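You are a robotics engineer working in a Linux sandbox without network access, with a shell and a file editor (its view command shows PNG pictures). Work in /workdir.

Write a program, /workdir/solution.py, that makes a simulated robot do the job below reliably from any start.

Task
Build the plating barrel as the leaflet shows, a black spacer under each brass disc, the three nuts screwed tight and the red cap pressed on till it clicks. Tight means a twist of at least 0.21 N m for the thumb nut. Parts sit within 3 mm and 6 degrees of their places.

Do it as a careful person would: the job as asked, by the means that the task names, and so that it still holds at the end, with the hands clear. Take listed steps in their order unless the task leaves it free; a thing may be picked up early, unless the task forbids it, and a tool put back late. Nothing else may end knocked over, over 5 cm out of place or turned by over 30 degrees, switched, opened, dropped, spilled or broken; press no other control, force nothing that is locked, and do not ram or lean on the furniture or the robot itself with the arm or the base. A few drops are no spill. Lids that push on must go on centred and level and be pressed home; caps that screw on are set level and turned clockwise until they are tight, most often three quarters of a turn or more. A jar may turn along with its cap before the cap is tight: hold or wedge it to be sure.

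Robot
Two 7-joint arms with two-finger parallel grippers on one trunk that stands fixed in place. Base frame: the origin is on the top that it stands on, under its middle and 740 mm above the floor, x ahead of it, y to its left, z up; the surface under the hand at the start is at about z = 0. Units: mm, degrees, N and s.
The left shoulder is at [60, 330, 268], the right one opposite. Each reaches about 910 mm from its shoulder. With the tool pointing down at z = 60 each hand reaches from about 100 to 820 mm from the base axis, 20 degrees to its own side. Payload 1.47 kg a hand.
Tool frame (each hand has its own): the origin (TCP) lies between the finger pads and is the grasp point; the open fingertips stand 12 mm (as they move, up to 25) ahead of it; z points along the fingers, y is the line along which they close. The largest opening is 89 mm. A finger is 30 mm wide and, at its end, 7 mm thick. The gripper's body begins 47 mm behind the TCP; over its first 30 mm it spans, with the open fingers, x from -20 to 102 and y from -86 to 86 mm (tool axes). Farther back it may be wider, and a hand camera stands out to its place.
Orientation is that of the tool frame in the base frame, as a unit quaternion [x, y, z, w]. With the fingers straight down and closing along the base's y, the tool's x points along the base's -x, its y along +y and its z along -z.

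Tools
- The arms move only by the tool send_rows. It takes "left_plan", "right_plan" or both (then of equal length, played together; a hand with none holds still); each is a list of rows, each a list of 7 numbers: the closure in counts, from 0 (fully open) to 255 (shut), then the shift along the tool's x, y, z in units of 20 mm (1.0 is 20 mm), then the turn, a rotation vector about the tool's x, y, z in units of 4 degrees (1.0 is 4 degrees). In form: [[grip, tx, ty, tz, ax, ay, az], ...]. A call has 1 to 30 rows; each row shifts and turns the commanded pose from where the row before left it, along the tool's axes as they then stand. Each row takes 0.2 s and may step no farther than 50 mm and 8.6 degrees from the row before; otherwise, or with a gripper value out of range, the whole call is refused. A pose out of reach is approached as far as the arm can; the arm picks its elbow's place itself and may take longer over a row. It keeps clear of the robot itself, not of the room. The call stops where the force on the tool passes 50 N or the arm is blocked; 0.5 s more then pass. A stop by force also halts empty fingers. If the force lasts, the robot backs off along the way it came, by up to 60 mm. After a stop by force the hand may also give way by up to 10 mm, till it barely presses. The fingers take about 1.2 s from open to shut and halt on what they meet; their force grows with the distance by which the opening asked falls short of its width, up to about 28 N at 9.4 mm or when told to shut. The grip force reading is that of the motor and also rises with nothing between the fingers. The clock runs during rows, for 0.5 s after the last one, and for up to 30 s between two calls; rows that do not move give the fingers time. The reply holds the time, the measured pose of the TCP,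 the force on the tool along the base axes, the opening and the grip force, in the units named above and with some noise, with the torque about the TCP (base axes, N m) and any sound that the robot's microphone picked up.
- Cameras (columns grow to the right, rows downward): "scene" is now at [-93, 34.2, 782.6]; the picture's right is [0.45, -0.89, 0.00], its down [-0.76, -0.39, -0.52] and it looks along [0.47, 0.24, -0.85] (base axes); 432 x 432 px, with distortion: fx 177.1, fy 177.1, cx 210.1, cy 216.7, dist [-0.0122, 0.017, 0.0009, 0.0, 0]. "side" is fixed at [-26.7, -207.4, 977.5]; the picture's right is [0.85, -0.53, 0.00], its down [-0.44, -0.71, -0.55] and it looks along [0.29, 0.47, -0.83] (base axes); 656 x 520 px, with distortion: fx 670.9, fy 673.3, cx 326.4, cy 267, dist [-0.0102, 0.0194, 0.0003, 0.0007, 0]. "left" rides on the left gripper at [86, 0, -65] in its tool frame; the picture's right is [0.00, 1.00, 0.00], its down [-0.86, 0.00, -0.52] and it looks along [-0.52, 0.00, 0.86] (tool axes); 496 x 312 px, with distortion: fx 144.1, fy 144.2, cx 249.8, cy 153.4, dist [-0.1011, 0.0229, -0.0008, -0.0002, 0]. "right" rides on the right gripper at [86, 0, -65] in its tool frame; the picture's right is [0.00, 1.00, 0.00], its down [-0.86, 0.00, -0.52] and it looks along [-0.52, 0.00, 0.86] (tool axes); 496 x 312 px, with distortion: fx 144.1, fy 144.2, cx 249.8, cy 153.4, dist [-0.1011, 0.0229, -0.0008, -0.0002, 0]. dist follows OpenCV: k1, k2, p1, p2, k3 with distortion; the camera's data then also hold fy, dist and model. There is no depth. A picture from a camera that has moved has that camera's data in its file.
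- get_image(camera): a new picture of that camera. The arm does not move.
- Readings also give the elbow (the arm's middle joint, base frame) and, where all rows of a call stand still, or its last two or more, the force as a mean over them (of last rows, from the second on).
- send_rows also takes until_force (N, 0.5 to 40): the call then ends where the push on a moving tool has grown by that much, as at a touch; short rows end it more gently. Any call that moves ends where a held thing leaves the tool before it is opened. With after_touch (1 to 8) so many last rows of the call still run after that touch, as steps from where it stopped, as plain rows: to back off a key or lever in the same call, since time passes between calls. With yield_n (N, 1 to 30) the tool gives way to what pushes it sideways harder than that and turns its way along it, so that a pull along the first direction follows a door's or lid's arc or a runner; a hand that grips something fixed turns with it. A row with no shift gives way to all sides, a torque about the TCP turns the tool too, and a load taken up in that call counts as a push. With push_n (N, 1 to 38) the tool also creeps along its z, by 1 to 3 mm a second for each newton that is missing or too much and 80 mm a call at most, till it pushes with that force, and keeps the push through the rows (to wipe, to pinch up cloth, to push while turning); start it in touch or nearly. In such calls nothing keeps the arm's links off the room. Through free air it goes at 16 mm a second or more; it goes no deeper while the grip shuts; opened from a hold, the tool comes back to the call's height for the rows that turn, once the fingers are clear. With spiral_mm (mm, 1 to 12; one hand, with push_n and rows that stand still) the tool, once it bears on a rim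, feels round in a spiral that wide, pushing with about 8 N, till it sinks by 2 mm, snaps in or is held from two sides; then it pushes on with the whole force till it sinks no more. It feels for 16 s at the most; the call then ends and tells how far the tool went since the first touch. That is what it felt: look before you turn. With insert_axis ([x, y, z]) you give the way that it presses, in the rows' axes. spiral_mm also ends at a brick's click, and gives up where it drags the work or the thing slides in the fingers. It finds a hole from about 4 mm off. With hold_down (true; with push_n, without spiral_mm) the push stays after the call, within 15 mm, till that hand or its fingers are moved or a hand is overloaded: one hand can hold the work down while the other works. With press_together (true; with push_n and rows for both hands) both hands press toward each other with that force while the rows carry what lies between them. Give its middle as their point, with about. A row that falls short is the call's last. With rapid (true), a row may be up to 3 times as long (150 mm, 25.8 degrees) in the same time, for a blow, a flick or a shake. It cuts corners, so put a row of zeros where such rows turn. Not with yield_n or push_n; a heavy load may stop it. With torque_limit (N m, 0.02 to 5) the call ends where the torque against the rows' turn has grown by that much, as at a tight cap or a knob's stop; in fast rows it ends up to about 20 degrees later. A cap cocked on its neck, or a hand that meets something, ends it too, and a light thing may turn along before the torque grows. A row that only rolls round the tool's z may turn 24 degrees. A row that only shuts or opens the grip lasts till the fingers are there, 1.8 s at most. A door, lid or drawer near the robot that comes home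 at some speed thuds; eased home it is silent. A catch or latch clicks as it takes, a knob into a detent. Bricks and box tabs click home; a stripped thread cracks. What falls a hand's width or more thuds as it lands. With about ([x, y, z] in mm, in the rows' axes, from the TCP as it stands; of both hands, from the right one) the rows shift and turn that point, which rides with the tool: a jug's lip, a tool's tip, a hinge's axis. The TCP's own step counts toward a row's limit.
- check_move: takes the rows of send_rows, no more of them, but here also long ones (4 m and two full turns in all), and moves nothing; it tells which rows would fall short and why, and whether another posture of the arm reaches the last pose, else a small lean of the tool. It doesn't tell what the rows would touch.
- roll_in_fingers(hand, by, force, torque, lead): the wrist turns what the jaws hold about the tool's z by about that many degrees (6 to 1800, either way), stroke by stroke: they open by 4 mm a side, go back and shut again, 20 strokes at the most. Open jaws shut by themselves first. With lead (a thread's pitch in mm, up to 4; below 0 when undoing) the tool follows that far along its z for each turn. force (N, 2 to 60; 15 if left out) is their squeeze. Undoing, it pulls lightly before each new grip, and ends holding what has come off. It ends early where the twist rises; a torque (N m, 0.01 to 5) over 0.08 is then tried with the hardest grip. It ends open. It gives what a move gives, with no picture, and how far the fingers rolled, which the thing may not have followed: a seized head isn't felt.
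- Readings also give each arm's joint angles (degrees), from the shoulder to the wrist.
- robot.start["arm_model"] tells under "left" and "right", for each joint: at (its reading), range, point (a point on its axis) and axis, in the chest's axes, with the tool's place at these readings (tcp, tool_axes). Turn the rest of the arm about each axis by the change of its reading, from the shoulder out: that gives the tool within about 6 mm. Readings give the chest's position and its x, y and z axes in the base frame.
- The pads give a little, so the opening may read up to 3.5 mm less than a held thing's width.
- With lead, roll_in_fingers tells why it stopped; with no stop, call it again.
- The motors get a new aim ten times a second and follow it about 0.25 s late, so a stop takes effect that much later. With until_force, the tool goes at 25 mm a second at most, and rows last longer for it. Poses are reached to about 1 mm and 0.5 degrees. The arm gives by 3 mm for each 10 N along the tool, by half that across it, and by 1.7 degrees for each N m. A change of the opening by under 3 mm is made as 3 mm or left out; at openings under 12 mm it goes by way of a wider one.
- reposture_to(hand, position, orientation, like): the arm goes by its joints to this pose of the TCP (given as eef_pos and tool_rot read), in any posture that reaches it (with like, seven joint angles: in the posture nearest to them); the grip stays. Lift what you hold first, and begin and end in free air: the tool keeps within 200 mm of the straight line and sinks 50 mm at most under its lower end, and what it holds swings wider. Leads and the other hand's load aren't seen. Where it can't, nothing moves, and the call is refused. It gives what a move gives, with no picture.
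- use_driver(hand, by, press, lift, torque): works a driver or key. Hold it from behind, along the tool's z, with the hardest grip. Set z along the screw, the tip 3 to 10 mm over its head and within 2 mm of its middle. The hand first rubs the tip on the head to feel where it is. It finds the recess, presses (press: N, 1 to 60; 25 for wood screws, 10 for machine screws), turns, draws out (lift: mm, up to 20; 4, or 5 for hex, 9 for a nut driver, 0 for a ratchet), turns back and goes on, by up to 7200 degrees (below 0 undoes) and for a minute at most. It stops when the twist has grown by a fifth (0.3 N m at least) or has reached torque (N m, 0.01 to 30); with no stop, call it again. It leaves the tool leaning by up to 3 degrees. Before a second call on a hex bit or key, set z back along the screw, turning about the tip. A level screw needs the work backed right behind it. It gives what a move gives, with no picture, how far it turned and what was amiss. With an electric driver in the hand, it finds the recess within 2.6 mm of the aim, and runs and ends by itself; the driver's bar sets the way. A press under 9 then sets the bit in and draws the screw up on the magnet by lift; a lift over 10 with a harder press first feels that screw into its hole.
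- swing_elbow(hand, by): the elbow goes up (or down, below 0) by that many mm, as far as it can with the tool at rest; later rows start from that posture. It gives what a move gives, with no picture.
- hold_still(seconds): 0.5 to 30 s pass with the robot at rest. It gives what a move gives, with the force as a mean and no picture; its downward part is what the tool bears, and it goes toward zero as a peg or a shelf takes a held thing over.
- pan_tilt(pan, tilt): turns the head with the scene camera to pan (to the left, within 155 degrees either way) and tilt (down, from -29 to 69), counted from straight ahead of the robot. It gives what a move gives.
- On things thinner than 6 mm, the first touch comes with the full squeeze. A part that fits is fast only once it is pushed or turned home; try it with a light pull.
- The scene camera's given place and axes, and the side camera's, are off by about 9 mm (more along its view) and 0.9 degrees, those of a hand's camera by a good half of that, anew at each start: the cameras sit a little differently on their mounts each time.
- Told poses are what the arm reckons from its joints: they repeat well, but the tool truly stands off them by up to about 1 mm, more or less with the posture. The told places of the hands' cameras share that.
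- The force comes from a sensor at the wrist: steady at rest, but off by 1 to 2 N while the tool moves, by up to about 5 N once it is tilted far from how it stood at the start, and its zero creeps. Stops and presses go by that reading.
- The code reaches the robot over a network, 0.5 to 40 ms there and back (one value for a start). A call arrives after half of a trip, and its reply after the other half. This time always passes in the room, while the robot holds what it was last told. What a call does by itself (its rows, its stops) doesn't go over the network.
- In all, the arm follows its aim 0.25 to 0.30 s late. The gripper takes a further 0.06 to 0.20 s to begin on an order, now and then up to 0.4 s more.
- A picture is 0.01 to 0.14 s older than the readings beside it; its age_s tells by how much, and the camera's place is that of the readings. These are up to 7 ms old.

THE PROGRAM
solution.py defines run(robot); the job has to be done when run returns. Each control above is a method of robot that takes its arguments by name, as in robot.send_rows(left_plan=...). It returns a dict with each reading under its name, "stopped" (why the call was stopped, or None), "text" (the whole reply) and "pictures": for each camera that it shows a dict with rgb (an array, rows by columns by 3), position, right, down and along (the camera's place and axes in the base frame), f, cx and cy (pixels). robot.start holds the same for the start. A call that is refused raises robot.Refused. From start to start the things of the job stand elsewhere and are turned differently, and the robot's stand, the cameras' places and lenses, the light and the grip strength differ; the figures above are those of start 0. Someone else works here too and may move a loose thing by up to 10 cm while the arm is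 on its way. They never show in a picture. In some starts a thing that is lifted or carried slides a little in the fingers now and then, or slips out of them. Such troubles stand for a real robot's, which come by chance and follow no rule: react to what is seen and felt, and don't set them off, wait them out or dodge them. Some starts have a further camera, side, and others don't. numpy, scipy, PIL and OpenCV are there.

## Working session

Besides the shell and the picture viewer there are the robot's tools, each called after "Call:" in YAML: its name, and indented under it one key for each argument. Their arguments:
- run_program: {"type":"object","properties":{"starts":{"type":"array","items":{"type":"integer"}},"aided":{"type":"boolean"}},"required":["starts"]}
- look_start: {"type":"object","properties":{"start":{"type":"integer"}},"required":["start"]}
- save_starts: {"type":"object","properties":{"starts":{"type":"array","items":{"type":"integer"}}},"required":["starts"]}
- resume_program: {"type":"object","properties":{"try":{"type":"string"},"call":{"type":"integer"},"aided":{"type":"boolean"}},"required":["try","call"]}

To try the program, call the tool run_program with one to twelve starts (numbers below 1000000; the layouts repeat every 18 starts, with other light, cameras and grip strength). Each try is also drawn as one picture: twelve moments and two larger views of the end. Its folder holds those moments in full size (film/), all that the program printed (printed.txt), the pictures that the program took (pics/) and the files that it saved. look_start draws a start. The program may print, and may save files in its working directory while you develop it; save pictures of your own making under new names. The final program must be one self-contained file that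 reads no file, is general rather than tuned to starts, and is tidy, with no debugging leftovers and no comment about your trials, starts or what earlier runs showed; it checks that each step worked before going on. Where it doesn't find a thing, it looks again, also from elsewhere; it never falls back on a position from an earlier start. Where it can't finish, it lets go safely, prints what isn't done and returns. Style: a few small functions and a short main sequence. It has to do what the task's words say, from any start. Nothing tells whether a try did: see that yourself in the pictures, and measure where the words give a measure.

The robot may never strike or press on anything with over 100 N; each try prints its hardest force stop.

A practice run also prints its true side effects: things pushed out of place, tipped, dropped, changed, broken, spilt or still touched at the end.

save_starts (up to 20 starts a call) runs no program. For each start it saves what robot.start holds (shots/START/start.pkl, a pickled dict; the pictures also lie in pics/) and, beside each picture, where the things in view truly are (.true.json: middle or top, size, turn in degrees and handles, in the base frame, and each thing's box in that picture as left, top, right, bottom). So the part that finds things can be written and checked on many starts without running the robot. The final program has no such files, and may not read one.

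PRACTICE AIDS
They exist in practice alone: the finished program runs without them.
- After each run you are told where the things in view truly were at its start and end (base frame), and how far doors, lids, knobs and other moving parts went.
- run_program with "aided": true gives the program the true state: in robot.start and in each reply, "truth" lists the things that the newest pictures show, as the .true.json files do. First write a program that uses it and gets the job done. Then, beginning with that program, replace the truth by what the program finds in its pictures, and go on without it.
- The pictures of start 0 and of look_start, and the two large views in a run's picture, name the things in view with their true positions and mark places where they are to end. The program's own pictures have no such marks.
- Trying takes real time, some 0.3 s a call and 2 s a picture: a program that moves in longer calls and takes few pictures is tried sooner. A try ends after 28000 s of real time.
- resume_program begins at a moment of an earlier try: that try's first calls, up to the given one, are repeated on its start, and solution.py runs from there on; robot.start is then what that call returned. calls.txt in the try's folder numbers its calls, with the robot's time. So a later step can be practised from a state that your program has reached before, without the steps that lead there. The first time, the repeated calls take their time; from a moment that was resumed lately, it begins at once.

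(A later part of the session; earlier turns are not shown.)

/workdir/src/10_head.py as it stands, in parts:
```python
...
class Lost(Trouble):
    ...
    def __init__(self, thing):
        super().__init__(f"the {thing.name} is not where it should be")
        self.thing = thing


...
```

View /workdir/view/a.png

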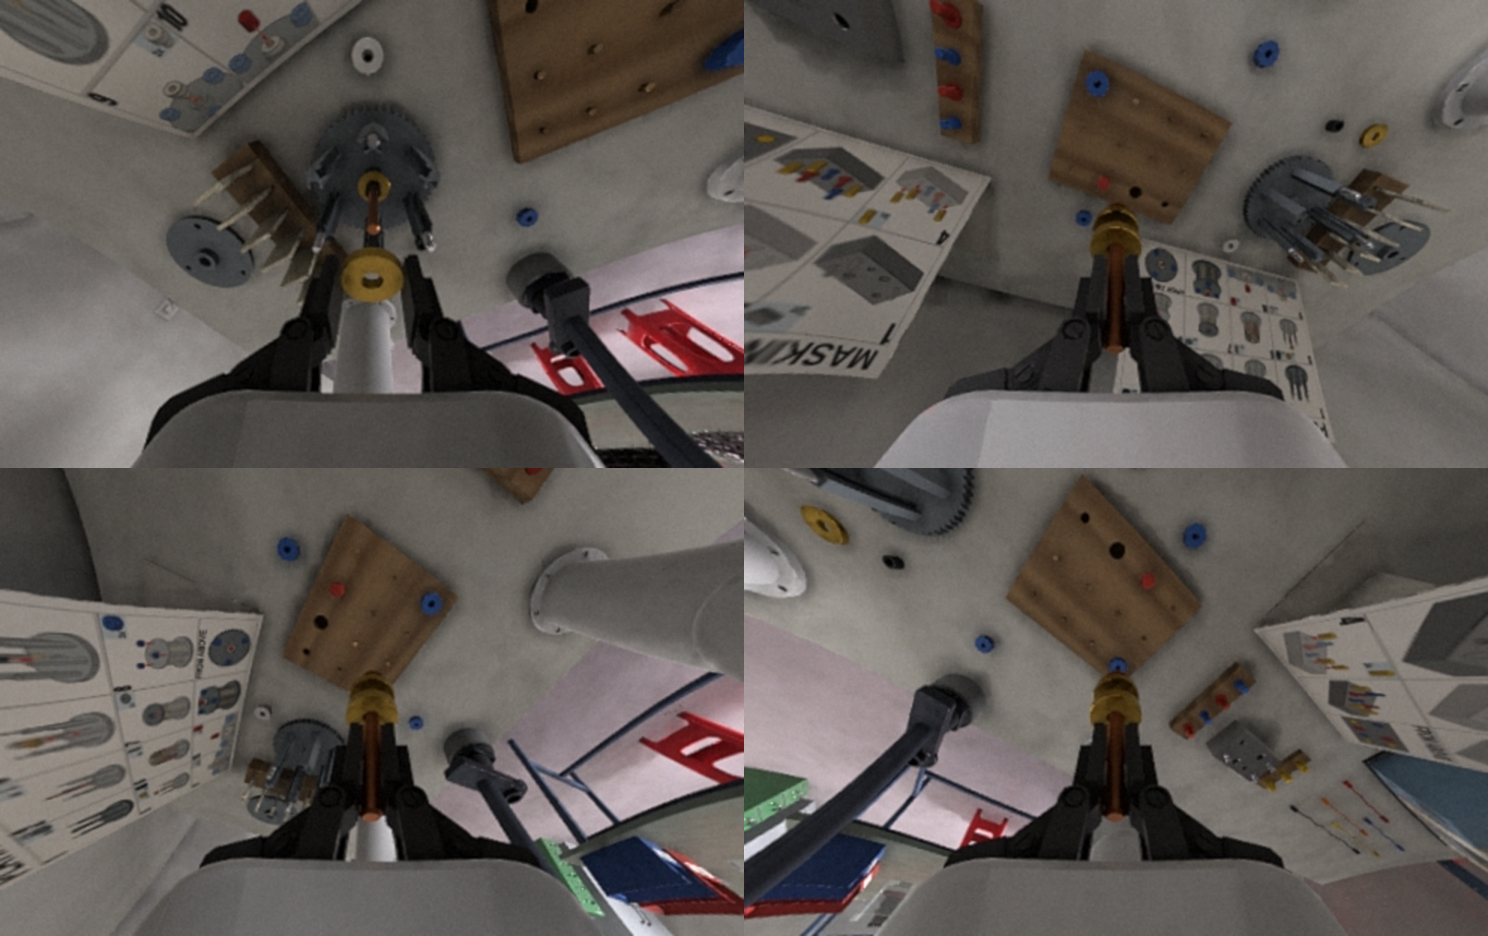

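```bash
cd /workdir && cp -r src dev/src_046 && cat src/35_shapes.py src/50_plan.py
```

```text
def box(length, width, z, sign, foot=None):
    corners = np.array([[1, 1], [-1, 1], [-1, -1], [1, -1], [1, 1]]) * [length / 2, width / 2]
    return np.vstack([side(a, b, z, sign, int(max(2, flat(b - a) / 7)), foot) for a, b in zip(corners, corners[1:])])


def roller(start, end, radius, axis, sign, ends=(0, 180)):
    """Edge points of a cylinder that lies along x with its axis at a height."""
    flanks = [[x, way * radius, axis + radius / 4, 90 * way, sign, axis - radius / 4]
              for way in (-1, 1) for x in np.arange(start + 1.2, end, 2.5)]
    return np.array(flanks + [[start if way else end, y, axis + rise, way, sign, axis - rise]
                              for way in ends for y in np.linspace(-0.8, 0.8, int(0.8 * radius)) * radius
                              for rise in [np.sqrt(radius**2 - y**2)]])


def copies(shape, angles):
    return np.vstack([placed(shape, np.array([0, 0, 0, angle])) for angle in angles])


def slot(filled):
    """The tops of the two half posts beside the wheel's slot on the x axis, and of a panel between them."""
    corners = [(45.4, 26.2), (45.4, 19), (48.4, 19), (48.4, 25.7), (56, 25.7), (56, 19.2), (58.5, 19.2), (58.5, 33.8)]
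    half = np.vstack([side(a, b, 107.5, sign, count) for a, b, sign, count
                      in zip(corners, corners[1:], (0, 0, 1, 1, 1, 0, 0), (3, 1, 2, 3, 2, 1, 5))])
    if filled:
        half = np.vstack([half[half[:, 4] == 0],
                          side((54.4, 0), (54.4, 20), 106, 1, 3), side((49.6, 20), (49.6, 0), 106, 1, 3)])
    return np.vstack([half, half * [1, -1, 1, -1, 1, 1]])


def slot_place(angle):
    return *52 * unit(angle)[:2], 16, angle + 90


def wheel_shape(filled=()):
    return np.vstack([copies(slot(angle in filled), [angle]) for angle in SLOTS] + [ring(80.5, 16, -1)])


SLOTS, STUDS, RACK_SLOTS = range(30, 360, 60), range(0, 360, 120), range(-85, 86, 34)
LEANS, TURNING = (0, 20, -20, 35, -35, -50, -60), (40, -50, -60)
HUB = np.vstack([ring(15, 26, 1), ring(5.5, 26, -1), ring(5.5, 26, -1)])
PLATE = np.vstack([ring(76, 10, -1, 0)[::2], ring(19, 24, 1)[::2], ring(10, 24, -1)])
HOLE = ring(5, 10, -1, centre=(61.5, 0))
PANEL = box(48, 5, 90, 1)
UPRIGHTS = np.array([[x, 2.5 * way, z, 90 * way, 1, z]
                     for x in (-23, 23) for way in (-1, 1) for z in range(30, 90, 12)])

# solids: (half length, half width, rounding, top) of each; width: between the fingers;
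# tips: height of the fingertips in a grip; lip: the edge that the hand camera sees in a grip
Kind = namedtuple("Kind", "solids shape channel width tips lip period leans turns",
                  defaults=(None, LIGHT, 0, 0, None, 15, LEANS, None))
KINDS = {
    "mast": Kind([(0, 0, 52, 900)]),
    "base": Kind([(0, 0, 80, 90), (0, 0, 72, 300)]),
    "wall": Kind([(500, 2000, 0, 2000)]),
    "leaflet": Kind([(0, 215, 0, 275)], np.vstack([side((0, 210), (0, -210), 3, 1, 40),
                                                   side((0, -210), (14, -210), 3, 1, 4),
                                                   side((14, 210), (0, 210), 3, 1, 4)])),
    "tray": Kind([(115, 95, 0, 18)], box(230, 190, 18, 1), WARM),
    "rack": Kind([(35, 108, 0, 30)], box(70, 216, 30, 1), WARM, period=180),
    "wheel": Kind([(0, 0, 81, 16), (0, 0, 68, 131), (0, 0, 10, 160)], np.vstack([wheel_shape(), HUB]), period=120),
    "plate": Kind([(0, 0, 76, 10), (0, 0, 19, 24)], np.vstack([PLATE, copies(HOLE, STUDS)]),
                  LIGHT, 37.5, 11.5, HOLE, 120, (0,)),
    "panel": Kind([(24, 2.5, 0, 90)], np.vstack([PANEL, UPRIGHTS]), LIGHT, 4.8, 76,
                  side((23.5, -2), (23.5, 2), 0, 1, 3), 180, (0, 20, -20, 30, -30)),
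    "stray panel": Kind([]),
    "rod": Kind([(0, 0, 12, 14), (0, 0, 5, 131)], np.vstack([ring(4.5, 130, 1), ring(12, 13, 1, 10)]), RED, 10, 104,
                arc(11.5, 10, 1), 15, (0,)),
    "spacer": Kind([(0, 0, 9, 16)], ring(9, 16, -1, 0), LIGHT, 18, 2.5, arc(8.3, 0, -1)),
    "disc": Kind([(0, 0, 18, 8)], np.vstack([ring(18, 8, 1, 0), ring(5.5, 8, -1)]), YELLOW, 36, 1, arc(17.3, 0, 1)),
    "nut": Kind([(0, 0, 15, 16)], np.vstack([ring(14.3, 16, 1, 5), ring(4, 16, -1)]), BLUE, 29.6, 3.5,
                np.vstack([arc(14, 5, 1), ring(4, 15.5, -1)])),
    "bush": Kind([(0, 0, 16, 22)], np.vstack([ring(16, 22, 1, 12), ring(5.5, 22, -1)]), LIGHT, 32, 14,
                 ring(5.5, 22, -1)),
    "cap": Kind([(0, 0, 9.5, 16)], ring(9.5, 16, 1, 0), RED, 18.8, 5, arc(9, 0, 1)),
}


def fallen(name, shape, channel, width, tips, *turns):
    """A part that has fallen over; if it lies, its top is toward x.

    turns: what a quarter turn makes of it, the height of a point of its axis before and after, and the angle."""
    radius = flat(shape).max()
    KINDS[name] = Kind([(0, 0, radius, shape[:, 2].max())], shape, channel, width, tips, None,
                       15 if "upturned" in name else 90 if radius < 30 else 180, (0, 20, -20, 35, -35), turns)


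fallen("lying panel", box(90, 48, 5, 1, 0), LIGHT, 48, -1.5, "panel", 2.5, 45, 90)
fallen("lying edgewise panel", box(90, 5, 48, 1), LIGHT, 4.8, 15, "panel", 24, 45, 90)
fallen("lying rod", np.vstack([roller(-65, 66, 5, 9, 1), roller(-55, -52, 12, 12, 1)]), RED, 10, 1,
       "rod", 8.8, 65, 93.4)
fallen("lying spacer", roller(-8, 8, 9, 9, -1), LIGHT, 18, 2, "spacer", 9, 8, 90)
fallen("lying cap", roller(-8, 8, 9.5, 9.5, 1), RED, 18.8, 2, "cap", 9.5, 8, 90)
fallen("lying nut", np.vstack([roller(-5.5, 5.5, 14.3, 15, 1), roller(-10.5, -5.5, 8, 15, 1, [180])]), BLUE, 29.6, 8,
       "nut", 15, 10.5, 90)
fallen("lying bush", np.vstack([roller(-5, 5, 16, 16, 1), roller(-17, -5, 9, 16, 1, [180])]), LIGHT, 32, 9,
       "bush", 16, 17, 90)
fallen("upturned cap", ring(5, 16, -1), RED, 18.8, 2, "lying cap", 8, 9.5, 90)
fallen("upturned nut", np.vstack([ring(14.3, 11, 1, 0), ring(4, 16, -1)]), BLUE, 29.6, 1, "lying nut", 5.5, 15, 90)
fallen("upturned bush", np.vstack([ring(9, 22, 1), ring(5.5, 22, -1)]), LIGHT, 32, 1, "lying bush", 5, 16, 90)


def postures(name):
    return [other for other in KINDS if other.split()[-1] == name.split()[-1]]


def turns_to_try(name):
    return range(0, 360, 4 if KINDS[name].solids[0][2] > 40 else 12) if "lying" in name else (0,)


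class Thing:
    """Something on the bench, with the pose (x, y, z, yaw) of its foot."""

    def __init__(self, name, pose):
        self.become(name, pose)

    def become(self, name, pose):
        self.name, self.kind, self.pose = name, KINDS[name], np.array(pose, float)
        self.shape, self.solids = self.kind.shape, self.kind.solids

    def at(self, x, y, z=0, yaw=0):
        """A pose given in the thing's own frame."""
        return self.pose + [*(turn(self.pose[3] * UP) @ [x, y, z]), yaw]

    def distance(self, points):
        local = (points - self.pose[:3]) @ turn(self.pose[3] * UP)
        if self.name == "leaflet":  # it leans back by 30 degrees on a stand
            local[..., 0] = np.minimum(local[..., 0] * 0.866 - local[..., 2] * 0.5, 0)
        return np.min([np.hypot(np.maximum(flat(np.maximum(abs(local[..., :2]) - [x, y], 0)) - rounding, 0),
                                np.maximum(local[..., 2] - top, 0)) for x, y, rounding, top in self.solids], 0)
Plan = namedtuple("Plan", "cost arm thing heading lean pos rot")


def gripper(opening):
    """Points on the underside of the gripper and its camera, in the tool frame."""
    half = opening / 2
    fingers = [(15, half, 25), (15, half + 7, 25), (15, half + 13, 14), (15, half + 13, -22),
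               (8, 52 + 0.42 * opening, -35 - 0.35 * opening), (30, 50, -85), (30, 45, -260)]
    body = [(-50, 30, -260), (-58, 18, -131), (-58, 18, -75), (-27, 45, -75), (-20, 50, -47), (20, 50, -47),
            (30, 45, -85), (55, 15, -100), (73, 15, -72), (90, 15, -62), (110, 15, -92), (50, 30, -170), (50, 30, -260)]
    fingers, body = (np.vstack([np.linspace(a, b, 2 + int(np.linalg.norm(np.subtract(a, b)) / 8))
                                for a, b in zip(corners, corners[1:])]) for corners in (fingers, body))
    return np.vstack([fingers * [x, y, 1] for x in np.linspace(-1, 1, 5) for y in (-1, 1)]
                     + [body * [1, y, 1] for y in np.linspace(-1, 1, 7)])


def grasp(thing, heading, lean=0, short=0):
    """The tool's pose with the fingers on a thing; leaning, it uses the pads' lower corners, unless it stops short."""
    rot = pointing(heading, lean)
    point = thing.pose[:3] + 37 * (lean in TURNING and "panel" in thing.name) * np.sign(lean) * unit(heading)
    lowest = 25 * np.cos(np.radians(lean)) + 15 * abs(np.sin(np.radians(lean)))
    return at_height(point - rot @ [(8 - short) * np.sign(lean), 0, 20], thing.pose[2] + thing.kind.tips + lowest), rot


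def standoff(rot):
    """The way back from a grasp to where the camera sees the thing ahead of the fingers."""
    return -55 * rot[:, 2] if rot[2, 0] > 0 else 55 * UP


def rights(thing, heading, lean):
    """Whether a quarter turn from this grip would bring a fallen part nearer to upright."""
    along = np.sign(lean) * unit(heading - thing.pose[3])[0]
    return "upturned" in thing.name or (abs(along) if thing.name.endswith(("spacer", "panel")) else along) > 0.5


def plans(bench, thing, holds=None, held=None, short=0):
    """The ways to take a thing, or to set the held one in its place, by pairs of arm and lean; the best first."""
    width, twist = (held.width, held.twist) if held else (thing.kind.width, 0)
    holds = [(held.arm, held.lean)] if held else list(holds or product(bench.arms, thing.kind.leans))
    body, found = gripper(width + 14), []
    near = [other for other in bench.things if 0.5 < other.distance(thing.pose[:3]) < 300
            or other.name == "stray panel" or thing.kind.turns and other.name in ("wheel", "panel")]
    for (arm, lean), heading in product(holds, thing.pose[3] - twist + np.arange(0, 360, thing.kind.period)):
        if thing.kind.turns and lean in TURNING and not held and not rights(thing, heading, lean):
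            continue
        pos, rot = (held.tool([*thing.pose[:3], heading + twist], thing.pose[2]) if held
                    else grasp(thing, heading, lean, short))
        wrist, points = pos - 247 * rot[:, 2] - arm.shoulder, pos + body @ rot.T
        roll, span = wrap(heading - bearing(wrist)), np.hypot(flat(wrist) - 76, wrist[2])
        if span > 108 and flat(wrist) < 660 and abs(roll) < (170 if lean else 155):
            points = np.vstack([points, points + standoff(rot)]) if lean < 0 and not held else points
            room = min(clearance(points, near).min(), flat(points - bench.other(arm).shoulder).min() - 127)
            cost = (abs(roll) / 60 + max(0, 135 - span) / 6 + max(0, flat(wrist) - 540) / 40 + abs(lean) / 15
                    + max(0, 14 - room) / 2 + (arm is not bench.working) + short / 2)
            cost += max(0, 50 - abs(roll)) / 10 * (lean < -30)  # the tool would come into line with the forearm
            cost += 5 * sum((plan.arm, plan.lean) == (arm, lean) and abs(wrap(plan.heading - heading)) < 35
                            and flat(plan.thing.pose - thing.pose) < 15 for plan in bench.failed)
            if room > 2:
                found.append(Plan(cost, arm, thing, heading, lean, pos, rot))
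    return sorted(found, key=lambda plan: plan.cost)


def grips(bench, thing):
    """All ways to take a thing; in a tight corner, the pads' far edges only just reach past its middle."""
    leans = (1, -1, 20, -20) if thing.solids[0][3] > 15 else (1, -1)
    options = plans(bench, thing)
    for short in (13, 18) * bool(flat(thing.shape).max() < 25):
        options = options or plans(bench, thing, product(bench.arms, leans), short=short)
    return options


def sweep(bench, arm, pose):
    """The widest clockwise turn that the hand has room for at a nut: its first heading and its angle."""
    middle = bearing(pose[:3] - arm.shoulder)
    rolls = np.sort([wrap(plan.heading - middle) for plan in plans(bench, Thing("nut", pose), [(arm, 0)])])
    rolls = max(np.split(rolls, np.flatnonzero(np.diff(rolls) > 16) + 1), key=len)
    return middle + rolls[-1], rolls[-1] - rolls[0]


def hover(bench, options, opening=None):
    """Fly to above the first of the plans that the arm can really get down to."""
    for plan in options[:12]:
        above = at_height(plan.pos, TRAVEL)
        if plan.arm.posture(above, plan.rot) is not None:
            bench.use(plan.arm)
            plan.arm.rise()
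            if opening:
                plan.arm.fingers(opening)
            if plan.arm.fly(above, plan.rot) and plan.arm.can_slide(plan.pos):
                bench.plan = plan
                return plan
        bench.failed.append(plan)
    raise Trouble("neither hand can get there")


def approach(bench, options):
    """Bring an open hand to just short of a thing; gives the plan that it took."""
    plan = hover(bench, options, options and options[0].thing.kind.width + 14)
    if plan.lean < 0:
        plan.arm.slide(plan.pos + 90 * UP, step=30)
    plan.arm.slide(plan.pos + standoff(plan.rot), step=30)
    return plan


def margin(bench, thing):
    """The room between a thing's outline and the other things."""
    return clearance(placed(thing.shape, thing.pose)[:, :3] * [1, 1, 0],
                     [other for other in bench.things if other is not thing]).min()


def free_spots(bench, name, start):
    """Roomy places amid the kit where a part can be set down, the handiest first."""
    (near, right), (far, left), kind = *bench.area(), KINDS[name]
    spots = np.array([[x, y, 0] for x in range(near, far, 20) for y in np.arange(right, left, 20)])
    room = np.minimum(clearance(spots, bench.things), clearance(spots, bench.named("base")) - 80)
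    order = np.argsort(flat(spots - start) / 20 - np.minimum(room, kind.solids[0][2] + 55))
    parts = (Thing(name, [*spots[i], yaw]) for i in order if room[i] > 25 for yaw in range(0, kind.period, 30))
    return (part for part in parts if margin(bench, part) > 12)


def rests(bench, hold, holds=None):
    """The ways to put a held part down, best in its holder, so that it can be taken again with one of these holds."""
    name = hold.thing.name
    spots = chain(bench.holders(name) if hold.misses < 2 else [], free_spots(bench, name, hold.arm.pos))
    return (plan for spot in spots for plan in plans(bench, spot, held=hold)[:2]
            if plan.cost < 14 and any(
                again.arm.posture(again.pos, again.rot) is not None
                for again in plans(bench, Thing(name, [*spot.pose[:3], plan.heading + hold.twist]), holds)[:2]))
```

```bash
cd /workdir && cat dev/build.py dev/x10.py dev/sum.sh dev/lg.sh; cat src/40_bench.py | sed -n 1,400p
```

```text
import glob,sys
src='\n\n'.join(open(f).read() for f in sorted(glob.glob('/workdir/src/*.py')))
if 'dev' in sys.argv: src+='\n\n'+open('/workdir/dev/hooks.py').read()
for f in sys.argv[1:]:
    if f.startswith('resume='):
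        r=f[7:].split(':'); src+=f"\nRESUME=({r[0]!r},{r[1]},{r[2] if len(r)>2 else 99})\n"
        print([l for l in open(f'/workdir/runs/{r[0]}/log.txt') if f' STEP {r[1]} ' in l])
    if f.endswith('.py'): src+='\n\n'+open(f).read()
open('/workdir/solution.py','w').write(src)
_rise=Arm.rise
def rise(a,z=TRAVEL):
    b=DEV['bench']; h=b.hold; rng=DEV.get('rng')
    if h and DEV.get('drop') and not h.thing.kind.turns and z==TRAVEL and a.grip==255 and a.pos[2]<250:
        DEV['drop']=0; rot=a.rot
        if rng.random()<0.65:
            a.slide(at_height(a.pos,rng.uniform(a.pos[2],290)),a.rot@turn(rng.normal(0,1.5,3))); top=h.pose(); a.fingers(h.width+4)
        else:
            _rise(a); rows=a.rows(at_height(b.wheel.pose,290),step=40); cut=rng.integers(0,max(1,len(rows)-2)); rows=rows[:cut+3]; top=h.pose()
            for r in rows[cut:]: r[0]=float((88.8-h.width-6)/0.35)
            a.send(rows); a.grip=rows[-1][0]
        log('DROPPED',h.thing.name,top,a.pos); a.slide(at_height(a.pos,290),rot); a.fingers(0)
    _rise(a,z)
Arm.rise=rise
def trial(b,drop,*step):
    DEV['drop']=drop; t0=DEV['t']
    try: persist(b,*step); drop and print('ok',step[0].__name__[4:],int(DEV['t']-t0)); return True
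    except (GiveUp,b.arms[0].robot.Refused) as e:
        print('FAIL',step[0].__name__[4:],e,int(DEV['t']-t0))
        if b.hold: let_go(b)
def _run(robot):
    b=Bench(robot); persist(b,Bench.survey); DEV['rng']=rng=np.random.default_rng(int(abs(b.wheel.pose[0]*100)))
    if not trial(b,0,fit_rod): return
    k=rng.integers(0,4); ok=True
    for i,a in enumerate(SLOTS):
        if not trial(b,i in(k,5),fit_panel,a): ok=False; break
    for step in [(fit_plate,),(fit_nut,0),(fit_bush,),(fit_cap,)]:
        if DEV['t']>900 or not trial(b,1,*step): break
    b.working.park()

_print=print
def print(*a,**k):
    if k or not str(a[0]).startswith('Trouble'): _print(*a,**k)
#!/bin/bash
for r in "$@"; do echo == $r; /workdir/dev/lg.sh $r 0 1e9 150 | grep -E "TROUBLE|JUDGE|FOUND|tighten True|snap|short|thud|LEFT|crack|blocked" | sed 's/rest.*//'; echo "refused: $(grep -c refused /workdir/runs/$r/log.txt)"; grep STEP /workdir/runs/$r/log.txt | awk '{printf "%s:%d ", $4, $1}'; echo; grep "shows" /workdir/runs/$r/log.txt | awk '{split($6,a,"+"); printf "%s%.2f ", substr($4,1,2),a[1]+a[2]}'; echo; done
#!/bin/bash
# usage: lg.sh run [from_time] [to_time] : compact log
awk -v t0=${2:-0} -v t1=${3:-1e9} '($1+0>=t0 && $1+0<=t1) || $1+0==0' /workdir/runs/$1/log.txt | sed -e 's/stopped in row \([0-9]*\) ([a-z]* hand): the force on the tool changed.*was asked; the c/F@\1/' -e 's/  */ /g' | cut -c1-${4:-170}
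GRID = np.stack(np.meshgrid(np.arange(-100, 720, 2), np.arange(-760, 900, 2), indexing="ij"), -1).astype(np.float32)
GROUND = np.dstack([GRID, 0 * GRID[..., 0]])
CENTRE = (248, 95)  # of the part of a picture that the fingers leave free
OVERVIEW = {  # bearing and distance from the shoulder, and turn of the camera
    "left": ((45, 330, 0), (0, 320, 0), (-45, 380, 0), (-50, 520, 130), (-40, 260, 130), (40, 260, 130)),
    "right": ((0, 320, 0), (45, 380, 0), (35, 420, 130), (50, 260, 130))}


def edge_field(pictures, z, channel, soft=0.08):
    """The edges at height z seen from above, averaged over the pictures: what lies at other heights blurs away."""
    total, weights = np.zeros(GRID.shape, np.float32), np.full(GRID.shape[:2], 0.2, np.float32)
    for picture in pictures:
        eye = picture.camera()[0]
        weight = np.clip(1.6 - flat(GRID - eye[:2]) / eye[2], 0, 1)
        left, top, width, height = cv2.boundingRect(np.uint8(weight > 0))
        part = np.s_[top:top + height, left:left + width]
        pixels = picture.project(GROUND[part] + z * UP).astype(np.float32)
        view = cv2.remap(np.log(picture.colours[:182]) @ channel, pixels, None, cv2.INTER_LINEAR, borderValue=np.nan)
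        slope = np.dstack(np.gradient(cv2.GaussianBlur(view, (3, 3), 0)))
        weight = weight[part] * np.isfinite(flat(slope))
        total[part] += np.nan_to_num(slope * (weight / np.hypot(flat(slope), soft))[..., None])
        weights[part] += weight
    return total / weights[..., None]


def match(field, shape, yaws=(0,)):
    """For each place on the bench, how well the shape fits there, and its best turn."""
    scores = []
    for yaw in yaws:
        turned = placed(shape, np.array([0, 0, 0, yaw]))
        cells = np.rint(turned[:, :2] / 2).astype(int)
        half = abs(cells).max()
        kernel = np.zeros((2 * half + 1, 2 * half + 1, 2), np.float32)
        np.add.at(kernel, tuple((cells + half).T), -unit(turned[:, 3])[:, :2] * turned[:, 4:5] / len(shape))
        scores.append(sum(cv2.filter2D(field[..., i], -1, kernel[..., i], borderType=cv2.BORDER_CONSTANT)
                          for i in (0, 1)))
    return np.max(scores, 0), np.array(yaws)[np.argmax(scores, 0)]


def peaks(scores, yaws, count, apart):
    """The best poses (x, y, 0, yaw), each with its score."""
    found = []
    for _ in range(count):
        cell = np.unravel_index(scores.argmax(), scores.shape)
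        found.append((np.array([*GRID[cell], 0, yaws[cell]], float), scores[cell]))
        scores = np.where(flat(GRID - GRID[cell]) < apart, -1, scores)
    return found


def clearance(points, things):
    return np.min([thing.distance(points) for thing in things], 0)


def nearest_views(pictures, pose, count):
    return sorted(pictures, key=lambda picture: flat(picture.project(pose[:3]) - CENTRE))[:count]


def spot_slate(pictures, name, shape, allowed=True):
    """The wheel or the end plate: the slate-coloured disc whose details fit best; and its score."""
    z, radius = (115, 74) if shape[:, 2].min() > 100 else (12, 78)
    scores, yaws = match(edge_field(pictures, z, WARM + LIGHT / 3, 0.04),
                         np.vstack([ring(radius, 0, -1), ring(radius + 4, 0, -1)]))
    pose, score = max((search([picture], shape, LIGHT, pose, 18, range(0, 120, 4))
                       for pose, _ in peaks(np.where(allowed, scores, -1), yaws, 3, 100)
                       for picture in nearest_views(pictures, pose, 2)), key=lambda found: found[1])
    return Thing(name, pose), score


def turned_to_stud(pictures, pose):
    """Of the wheel's two poses, the one with a bright stud on its x axis."""
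    wheel = Thing("wheel", pose)
    feet = np.array([wheel.at(*61.5 * unit(angle)[:2], 109)[:3] for angle in range(0, 360, 60)])
    light = np.array([picture.sample(picture.project(feet), LIGHT) for picture in pictures])
    return wheel.at(0, 0, 0, 60 * (np.nanmean(light[:, 1::2]) > np.nanmean(light[:, ::2])))


def spot(pictures, name, z, allowed=True, count=1, yaws=(0,), earlier=None):
    """The likeliest things of a kind with their feet at height z, each with its score.

    earlier: older pictures, and the cells in which whatever they show does not count."""
    kind = KINDS[name]
    z_edges = z + kind.shape[:, [2, 5]].mean()
    scores, turns = match(edge_field(pictures, z_edges, kind.channel), kind.shape, yaws)
    if earlier:
        old = match(edge_field(earlier[0], z_edges, kind.channel), kind.shape, yaws)[0]
        scores = scores - earlier[1] * np.maximum(cv2.dilate(old, np.ones((5, 5))), 0)
    return [(Thing(name, pose + [0, 0, z, 0]), score)
            for pose, score in peaks(np.where(allowed, scores, -1), turns, count,
                                     max(25, 1.5 * flat(kind.shape).max()))]


def spot_rack(pictures, allowed=True):
    """The rack, by its wood and the row of panels in it."""
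    row = np.vstack([placed(PANEL, [0, y, 0, 0]) for y in RACK_SLOTS])
    wood, tops = edge_field(pictures, 30, WARM), edge_field(pictures, 98, LIGHT)
    yaws = np.arange(0, 180, 3)
    scores = np.array([match(wood, KINDS["rack"].shape, [yaw])[0] + match(tops, row, [yaw])[0] for yaw in yaws])
    pose, score = peaks(np.where(allowed, scores.max(0) / 2, -1), yaws[scores.argmax(0)], 1, 1)[0]
    return Thing("rack", pose), score


class Bench:
    """The two arms and all that is known to stand in their way."""

    def __init__(self, robot):
        self.arms = [Arm(robot, "left"), Arm(robot, "right")]
        self.things = [Thing("mast", [0, 0, 0, 0])] + [Thing("base", [*arm.shoulder[:2], 0, 0]) for arm in self.arms]
        self.working, self.hold, self.plan, self.failed = self.arms[1], None, None, []
        self.handle, self.dragged, self.earlier, self.filled = None, np.zeros(3), None, []
        self.shifts = cycle((0, 30, 60))  # a survey that is repeated looks from other places

    def named(self, name):
        return [thing for thing in self.things if thing.name == name]

    def racked(self):
        return [panel for panel in self.named("panel") if panel.pose[2] == 8]

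    def slots(self, angles):
        """Panels as they would stand in these slots of the wheel."""
        return [Thing("panel", self.wheel.at(*slot_place(angle))) for angle in angles]

    def remove(self, thing):
        self.things = [other for other in self.things if other is not thing]

    def other(self, arm):
        return self.arms[arm is self.arms[0]]

    def use(self, arm):
        if arm is not self.working and not self.working.park():
            raise Trouble(f"the {self.working.side} arm cannot get out of the way")
        self.working = arm

    def free(self, room):
        """The grid cells that are so far from every known thing."""
        return clearance(GROUND, self.things) > room

    def area(self):
        """Two corners of the stretch of bench that the kit stands on."""
        ys = [thing.pose[1] for thing in self.things if thing.name in ("tray", "rack", "wheel")]
        return (100, min(ys) - 60), (470, max(ys) + 280)

    def overview(self, shift=0):
        pictures = []
        for arm in self.arms:
            self.use(arm)
            arm.rise()
            for direction, radius, roll in OVERVIEW[arm.side]:
                place = arm.shoulder + (radius - shift) * unit(direction)
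                if arm.fly(at_height(place, TRAVEL), pointing(direction + roll - shift / 2)):
                    pictures.append(arm.look())
        return pictures

    def circle(self, arm, centre):
        """Pictures of the wheel from all round."""
        self.use(arm)
        arm.rise()
        pictures, away = [], unit(bearing(centre - self.other(arm).shoulder))
        for roll, z, back in ((135, 200, 40), (45, 200, 40), (0, 250, 86), (-45, 200, 40), (-135, 200, 40)):
            for shift in (0, 50, 100):
                heading = bearing(centre - arm.shoulder) + roll
                out = centre - back * unit(heading) + shift * away - arm.shoulder
                pos = at_height(arm.shoulder + unit(bearing(out)) * np.clip(flat(out), 180, 660), z)
                if arm.fly(pos, pointing(heading)):
                    pictures.append(arm.look())
                    break
        arm.rise()
        return pictures

    def add(self, name, found, least, count=1):
        things = [thing for thing, score in sorted(found, key=lambda one: -one[1])[:count] if score > least]
        if len(things) < count:
            raise Trouble(f"not found: {name}")
        self.things += things
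        return things[0]

    def survey(self):
        """Find everything, and calibrate the hand cameras on the wheel."""
        del self.things[3:]
        pictures = self.overview(next(self.shifts))
        self.wheel = self.add("wheel", [spot_slate(pictures, "wheel", KINDS["wheel"].shape)], 0.25)
        for arm in self.arms[::-1]:
            far = [picture for picture in pictures if picture.arm is arm
                   and all(abs(picture.project(self.wheel.pose[:3] + 50 * UP) - CENTRE) < [150, 75])]
            close = self.circle(arm, self.wheel.pose[:3])
            self.wheel.pose = turned_to_stud(close, calibrate(arm, close + far, self.wheel.shape, self.wheel.pose))
            pictures += close
        self.find_furnishings(pictures)
        for name, count in (("nut", 3), ("disc", 3), ("bush", 1), ("spacer", 3)):
            self.add(name, self.spot_parts(pictures, name, count), 0.3, count)
        self.earlier = pictures, clearance(GROUND, [thing for thing in self.things if thing.kind.width]) > 5

    def find_furnishings(self, pictures):
        tray = self.add("tray", spot(pictures, "tray", 0, self.free(60), yaws=range(0, 180, 3)), 0.3)
        rack = self.add("rack", [spot_rack(pictures, self.free(20))], 0.2)
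        self.add("plate", [spot_slate(pictures, "plate", KINDS["plate"].shape, self.free(60))], 0.2)
        self.things += [Thing("panel", rack.at(0, y, 8)) for y in RACK_SLOTS]
        self.things += [leaflet for leaflet, score
                        in spot(pictures, "leaflet", 0, self.free(15) & (GRID[..., 0] > 300), 2, range(-25, 26))
                        if score > 0.38]
        wall = min([725] + [leaflet.pose[0] + 290 for leaflet in self.named("leaflet")])  # the leaflets lean toward it
        self.things.append(Thing("wall", [wall + 500, 0, 0, 0]))
        cap = spot(pictures, "cap", 20, self.on(tray))[0][0]
        tray.pose[3] += 180 * ((cap.pose - tray.pose)[:3] @ unit(tray.pose[3] + 90) < 0)
        self.things += [Thing("rod", tray.at(-84, 62, 9)), Thing("cap", tray.at(28, 62, 20))]
        self.rod_hole = self.things[-2].pose

    def views(self, centre, offsets=(-30,)):
        """Pictures of a place from several sides, with the hand so far beyond it, but over the kit."""
        arm, pictures, centre = self.working, [], at_height(np.clip(centre[:2], *self.area()), 0)
        arm.rise()
        for roll, offset in product((-100, 0, 100), offsets):
            heading = bearing(centre - arm.shoulder) + roll
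            out = centre + offset * unit(heading) - arm.shoulder
            pos = at_height(arm.shoulder + unit(bearing(out)) * np.clip(flat(out), 220, 600), TRAVEL)
            pos[0] = min(pos[0], 520)
            if arm.fly(pos, pointing(heading)):
                pictures.append(arm.look())
        return pictures

    def find_again(self, thing):
        """Look for the wheel, the plate or the rack after it has moved: first nearby, then all over the bench."""
        self.remove(thing)
        pictures = self.views(thing.pose[:3])
        for reach in (200, 2000):
            pictures += self.overview() if reach > 200 or not pictures else []
            near = flat(GRID - thing.pose[:2]) < reach
            if thing.name == "rack":
                found, score = spot_rack(pictures, near)
            else:
                found, score = spot_slate(pictures, thing.name, thing.shape, near & self.free(60))
            if score > 0.2:
                turned = wrap(found.pose[3] - thing.pose[3],
                              180 if thing.name == "rack" else 60 if thing is self.wheel else 120)
                self.move(thing, np.r_[found.pose[:3], thing.pose[3] + turned])
                return self.things.append(thing)
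        raise GiveUp(f"the {thing.name} is nowhere to be seen")

    def move(self, thing, pose):
        """Note a thing's new pose; the rack takes its panels along."""
        panels = self.racked() * (thing.name == "rack")
        slots = [(panel.pose - thing.pose)[:3] @ unit(thing.pose[3] + 90) for panel in panels]
        thing.pose = pose
        for panel, y in zip(panels, slots):
            panel.pose = thing.at(0, RACK_SLOTS[np.argmin(abs(y - RACK_SLOTS))], 8)

    def holders(self, name):
        """The vacant places in which the rod or a panel can stand."""
        if name != "panel":
            return [Thing(name, self.rod_hole)] * (name == "rod")
        slots = [Thing(name, self.named("rack")[0].at(0, y, 8)) for y in RACK_SLOTS]
        return [slot for slot in slots if all(flat(slot.pose - panel.pose) > 17 for panel in self.named(name))]

    def on(self, tray):
        return tray.distance(GROUND) == 0

    def spot_parts(self, pictures, name, count):
        """Small parts of a kind, on the bench or on the tray."""
        if name == "rod":
            return [(one, search(nearest_views(pictures, one.pose, 3), one.shape, one.kind.channel, one.pose, 3)[1])
                    for one in self.holders(name)]
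        tray = self.named("tray")[0]
        bore = flat(GRID - tray.at(-28, 62)[:2]) < 16
        others = [thing for thing in self.things if thing is not tray]
        free = clearance(GROUND, others) > (5 if KINDS[name].turns else KINDS[name].width / 2)
        levels = [(0, ~self.on(tray)), (18, self.on(tray) & ~bore)] + [(6, bore)] * (name == "bush")
        kit = self.named("wheel") + self.named("rack") + [tray]
        return [(thing, score - clearance(thing.pose[:3], kit) / 1500) for z, where in levels
                for thing, score in spot(pictures, name, z, free & where, count + 3, turns_to_try(name), self.earlier)]
```

```bash
cd /workdir && cat dev/hooks.py | head -120; ls runs | sed 's/_start.*//' | sort | uniq -c | tail -20; grep -l "left the" runs/*/log.txt | wc -l
```

```text
# executed after src in the same namespace: logging for development runs
import time,pickle,traceback,functools
np.set_printoptions(suppress=True,precision=1,linewidth=200)
DEV=dict(t=0,n=0,truth=None,pics=[])
def log(*a):
    with open('log.txt','a') as f: print(f"{DEV['t']:6.1f} #{DEV['n']}",*a,file=f)
def short(rep):
    s=rep.get('stopped') or ''
    s='FORCE' if 'as much as was asked' in s else 'LEFT' if 'left the tool' in s else 'TORQUE' if 'torque grew' in s else s[:120]
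    return s+' '.join(l[:200] for l in rep['text'].split('\n') if 'short' in l and not l.startswith('stopped'))
class Spy:
    def __init__(s,robot): s.r=robot; s.start=robot.start; s.Refused=robot.Refused
    def __getattr__(s,name):
        f=getattr(s.r,name)
        def g(**k):
            DEV['n']+=1
            try: rep=f(**k)
            except s.Refused as e:
                DEV['n']-=1; log('  refused',name,str(e)[:150]); raise
            DEV['t']=rep.get('time',DEV['t'])
            if rep.get('truth') is not None and name=='get_image': DEV['truth']=rep['truth']
            if name=='check_move':
                if 'fall short' in rep['text']: log('  short',rep['text'][:160].replace('\n',' '))
            elif name!='get_image':
                h=k.get('hand') or ('left' if 'left_plan' in k else 'right' if 'right_plan' in k else DEV['bench'].working.side)
                with open('moves.txt','a') as o: print(f"{DEV['t']:6.1f} #{DEV['n']}",name[:4],h[0],np.array(rep[h+'_eef_pos']),'F',np.array(rep[h+'_contact_force']),'T',rep[h+'_torque'],'op',rep[h+'_opening'],rep[h+'_finger_force'],{a:b for a,b in k.items() if a in('until_force','push_n','torque_limit')} or '',rep.get('heard') or '',short(rep),file=o)
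                if short(rep) or rep.get('heard'): log('  !',h[0],np.array(rep[h+'_eef_pos']),'F',np.array(rep[h+'_contact_force']),'T',rep[h+'_torque'],'op',rep[h+'_opening'],rep.get('heard') or '',short(rep))
            return rep
        return g
def true_near(name,pose):
    T=DEV['truth']
    if not T: return None
    T=T['things'] if isinstance(T,dict) else T
    c=[t for t in T if name.split()[-1] in t['name']]
    if not c: return None
    t=min(c,key=lambda t:np.linalg.norm(np.array(t['centre'])-pose[:3]))
    return np.array([*t['centre'][:2],t['foot_top_z'][0],t['yaw'],t['tilt']],float)
_look=Arm.look
def look(self):
    p=_look(self); hold=DEV['bench'].hold; tag=[f.name for f in traceback.extract_stack()[-3:-1]]
    rec=dict(n=DEV['n'],side=self.side,pos=self.pos,rot=self.rot,opening=float(self.opening),mount=self.mount,tag=tag,truth=DEV['truth'],
      things=[(t.name,t.pose.copy()) for t in DEV['bench'].things] if 'bench' in DEV else [],hold=None)
    if hold is not None and self.grip==255:
        rec['hold']=(hold.thing.name,hold.pose(),hold.lean); t=true_near(hold.thing.name,hold.pose())
        if t is not None: log('  inhand',hold.thing.name,'true-est(tool)',(t[:3]-hold.pose()[:3])@self.rot,'tilt',t[4],'op',self.opening)
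    DEV['pics'].append(rec); pickle.dump(DEV['pics'],open('pics.pkl','wb')); p.n=len(DEV['pics'])
    return p
Arm.look=look
def after(owner,name,fn):
    f=owner[name] if isinstance(owner,dict) else getattr(owner,name)
    @functools.wraps(f)
    def g(*a,**k):
        r=f(*a,**k); fn(r,*a,**k); return r
    if isinstance(owner,dict): owner[name]=g
    else: setattr(owner,name,g)
G_=globals()
after(G_,'pick',lambda r,b,*a:log('  held',b.hold.thing.name,b.hold.width))
after(Bench,'__init__',lambda r,s,*a:DEV.update(bench=s))
after(Bench,'survey',lambda r,s:log('survey',*[f"{t.name}{t.pose.astype(int)}" for t in s.things[3:] if t.name!='panel'],[a.mount for a in s.arms]))
after(G_,'hover',lambda r,*a:log('hover',r.thing.name,r.arm.side[0],r.thing.pose[:3].astype(int),f"h={wrap(r.heading):.0f} lean={r.lean} cost={r.cost:.1f}"))
after(G_,'search',lambda r,*a,**k:DEV.update(score=r[1]))
after(G_,'fit',lambda r,*a,**k:DEV.update(support=r[1],fit=r[0]))
_locate=locate
def locate(bench,thing,pictures,*a,**k):
    old=thing.pose.copy()
    try: _locate(bench,thing,pictures,*a,**k)
    finally:
        t=true_near(thing.name,DEV['fit'])
        log('  locate',thing.name,f"pic{pictures[0].n}",'moved',(DEV['fit']-old)[[0,1,3]],f"score {DEV['score']:.2f} support {DEV['support']:.2f}",'' if t is None else f"err {wrap(DEV['fit']-t[:4],60)[[0,1,3]]}")
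after(G_,'scan',lambda r,p,*a:log('  scan',f"pic{p.n} shift {r[0]:.1f} score {r[1]:.2f}"))
after(Hold,'measure',lambda r,s,p:log('  offset',s.thing.name,s.offset))
after(Hold,'touches',lambda r,s,z:log('  touches',s.offset))
after(G_,'tighten',lambda r,a,rest,tw:log(f"  tighten {r} {' '.join(f'{t:.2f}' for t in tw)} rest {rest:.2f} z {a.pos[2]:.1f}"))
after(G_,'sweep',lambda r,*a:log('  sweep',np.array(r)))
after(G_,'shows',lambda r,p,t:log('  shows',t.name,f"pic{p.n} {DEV['score']:.2f}+{DEV['support']:.2f} dz {DEV['fit'][2]-t.pose[2]:.1f}",'true',true_near(t.name,t.pose)))
after(Bench,'find_again',lambda r,s,t:log('FOUND',t.name,t.pose,f"true {true_near(t.name,t.pose)}"))
after(G_,'judge',lambda r,ps,s,e:log('JUDGE',s.name,s.pose.astype(int),f'pics{[p.n for p in ps]} ->',r[0],r[1],f'{r[2]:.2f}','true',true_near(r[0],r[1])))
def true_panel(m):
    T=DEV['truth']
    if not T: return None
    T=T['things'] if isinstance(T,dict) else T
    c=[t for t in T if 'panel' in t['name']]
    if not c: return None
    t=min(c,key=lambda t:np.linalg.norm(np.array(t['centre'])-m)); return np.array([*t['centre'],t['yaw'],t['tilt']],float)
after(G_,'spot_panel',lambda r,b,ps:log('SPOT',f'pics{ps[0].n}-{ps[-1].n}',r[0],'up',(abs(r[1][2])*100).astype(int),f'yaw {bearing(r[1][:,2]):.0f} score {r[2]:.2f} true',true_panel(r[0])))
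after(G_,'draw_out',lambda r,b,o,w:log('DRAW',r,'of',w))
after(G_,'leave',lambda r,*a:r and log('DRAW not: left lying'))
after(G_,'set_aside',lambda r,b,*a:log('ASIDE',b.things[-1].name,b.things[-1].pose))
_ginit=GiveUp.__init__
def _gi(s,*a): _ginit(s,*a); log('GIVEUP',*a)
GiveUp.__init__=_gi
_init=Trouble.__init__
def _ti(s,*a): _init(s,*a); log('TROUBLE',*a,[f.name for f in traceback.extract_stack()[-5:-1]])
Trouble.__init__=_ti
RESUME=None
_persist=persist
def persist(bench,step,*details):
    DEV['step']=DEV.get('step',-1)+1
    if RESUME:
        if DEV['step']==0: restore(bench,*RESUME)
        if DEV['step']<RESUME[1]: return
        if DEV['step']>RESUME[2]: raise GiveUp('dev stop')
    elif DEV['step']==0: pickle.dump({k:bench.arms[0].robot.start[k] for k in('arm_model','chest position')},open('model.pkl','wb'))
    log('STEP',DEV['step'],step.__name__,*details)
    if DEV['step']: pickle.dump(dict(things=[(t.name,t.pose,t.shape) for t in bench.things],dragged=bench.dragged,mounts=[a.mount for a in bench.arms],grips=[a.grip for a in bench.arms],working=bench.arms.index(bench.working)),open(f"step{DEV['step']}.pkl",'wb'))
    return _persist(bench,step,*details)
def restore(bench,run,step,last):
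    S=pickle.load(open(f'/workdir/runs/{run}/step{step}.pkl','rb')); bench.things=[]
    for name,pose,shape in S['things']: t=Thing(name,pose); t.shape=shape if name=='wheel' else t.shape; bench.things.append(t)
    bench.wheel=bench.named('wheel')[0]; bench.rod_hole=bench.named('tray')[0].at(-84,62,9); bench.dragged=S.get('dragged',np.zeros(3)); bench.handle=None if step<2 else ('rod',2) if step<15 else ('rod',32) if step<19 else ('bush',119.5); bench.wheel.solids=bench.wheel.solids+[(0,0,76,135)]*(step>14); bench.working=bench.arms[S['working']]; bench.filled=list(SLOTS[:max(0,step-8)])
    for a,m,g in zip(bench.arms,S['mounts'],S['grips']): a.mount,a.grip=m,g
_run=run
def run(robot):
    if RESUME:
        M=pickle.load(open(f'/workdir/runs/{RESUME[0]}/model.pkl','rb')); robot.start.update(M); pickle.dump(M,open('model.pkl','wb'))
    try: _run(Spy(robot))
    except Exception: log(traceback.format_exc()); print(traceback.format_exc()[-600:])
    log('end cpu',time.process_time())
      1 027
      1 028
      1 029
      1 030
      2 031
      1 032
      2 033
      2 034
      2 035
      2 036
      2 037
      2 038
      4 039
     12 040
     12 041
     12 042
     12 043
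     12 044
     12 045
     12 046
3
```

```bash
cd /workdir && for r in runs/0{0,1,2,3}*_* runs/040* runs/041* runs/045*; do [ -f $r/log.txt ] && ! grep -q DROPPED $r/log.txt && grep -H "TROUBLE.*check" $r/log.txt | sed 's/runs.//; s/.log.txt//; s/is not where it should be//' ; done | cut -c1-170; echo; for r in runs/04{0,1,2,3,5}*; do grep -q DROPPED $r/log.txt && echo -n "F" || echo -n "u"; done; echo; for s in 50 51 52 54 56 57 59 60; do echo -n "$s: "; tr '\n' ' ' < runs/046_start$s/printed.txt | cut -c1-200; echo; done
```

```text
024_start2: 479.9 #351 TROUBLE the panel  ['fetch', 'pick', 'check', '__init__']
024_start5: 408.1 #301 TROUBLE the panel  ['fetch', 'pick', 'check', '__init__']
024_start7: 304.7 #207 TROUBLE the disc  ['fetch', 'pick', 'check', '__init__']
039_start32: 109.8 #60 TROUBLE the rod  ['g', 'pick', 'check', '__init__']
040_start25: 324.2 #220 TROUBLE the disc  ['g', 'pick', 'check', '__init__']
040_start25: 402.3 #278 TROUBLE the disc  ['g', 'pick', 'check', '__init__']
040_start26: 426.3 #303 TROUBLE the panel  ['g', 'pick', 'check', '__init__']
040_start33: 107.2 #57 TROUBLE the rod  ['g', 'pick', 'check', '__init__']
040_start36: 397.7 #273 TROUBLE the panel  ['fit_panel', 'fetch', 'check', '__init__']
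041_start3: 111.6 #57 TROUBLE the rod  ['g', 'pick', 'check', '__init__']
041_start7: 216.9 #140 TROUBLE the panel  ['g', 'pick', 'check', '__init__']
045_start40: 456.1 #312 TROUBLE the panel  ['g', 'pick', 'check', '__init__']
045_start40: 483.0 #333 TROUBLE the panel  ['g', 'pick', 'check', '__init__']
045_start45: 310.4 #208 TROUBLE the disc  ['g', 'pick', 'check', '__init__']
045_start46: 287.4 #174 TROUBLE the disc  ['thread', 'fetch', 'check', '__init__']
045_start48: 191.3 #115 TROUBLE the disc  ['g', 'pick', 'check', '__init__']

uuuuuuuuuuuuuuuuuuuuuuuuFFFFFFFFFFFFuuuuuuuuuuuuuuuuuuuuuuuu
50: Trouble: the nut is not where it should be. Trouble: the nut is not where it should be. The plating barrel is built. 

51: Trouble: the panel is not where it should be. The plating barrel is built. 

52: Trouble: the disc is not where it should be. Trouble: the spacer is not where it should be. The plating barrel is built. 

54: Trouble: neither hand can get there. The plating barrel is built. 

56: Trouble: the disc is not where it should be. Stopped because the disc is nowhere to be seen. Not done: disc 2, spacer 3, disc 3, panel 1, panel 2, panel 3, panel 4, panel 5, panel 6, end plate, nut 1,

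57: Trouble: the spacer is not where it should be. The plating barrel is built. 

59: Trouble: the plate is not where it should be. The plating barrel is built. 

60: Trouble: the spacer is not where it should be. Trouble: the nut is not where it should be. The plating barrel is built. 
```

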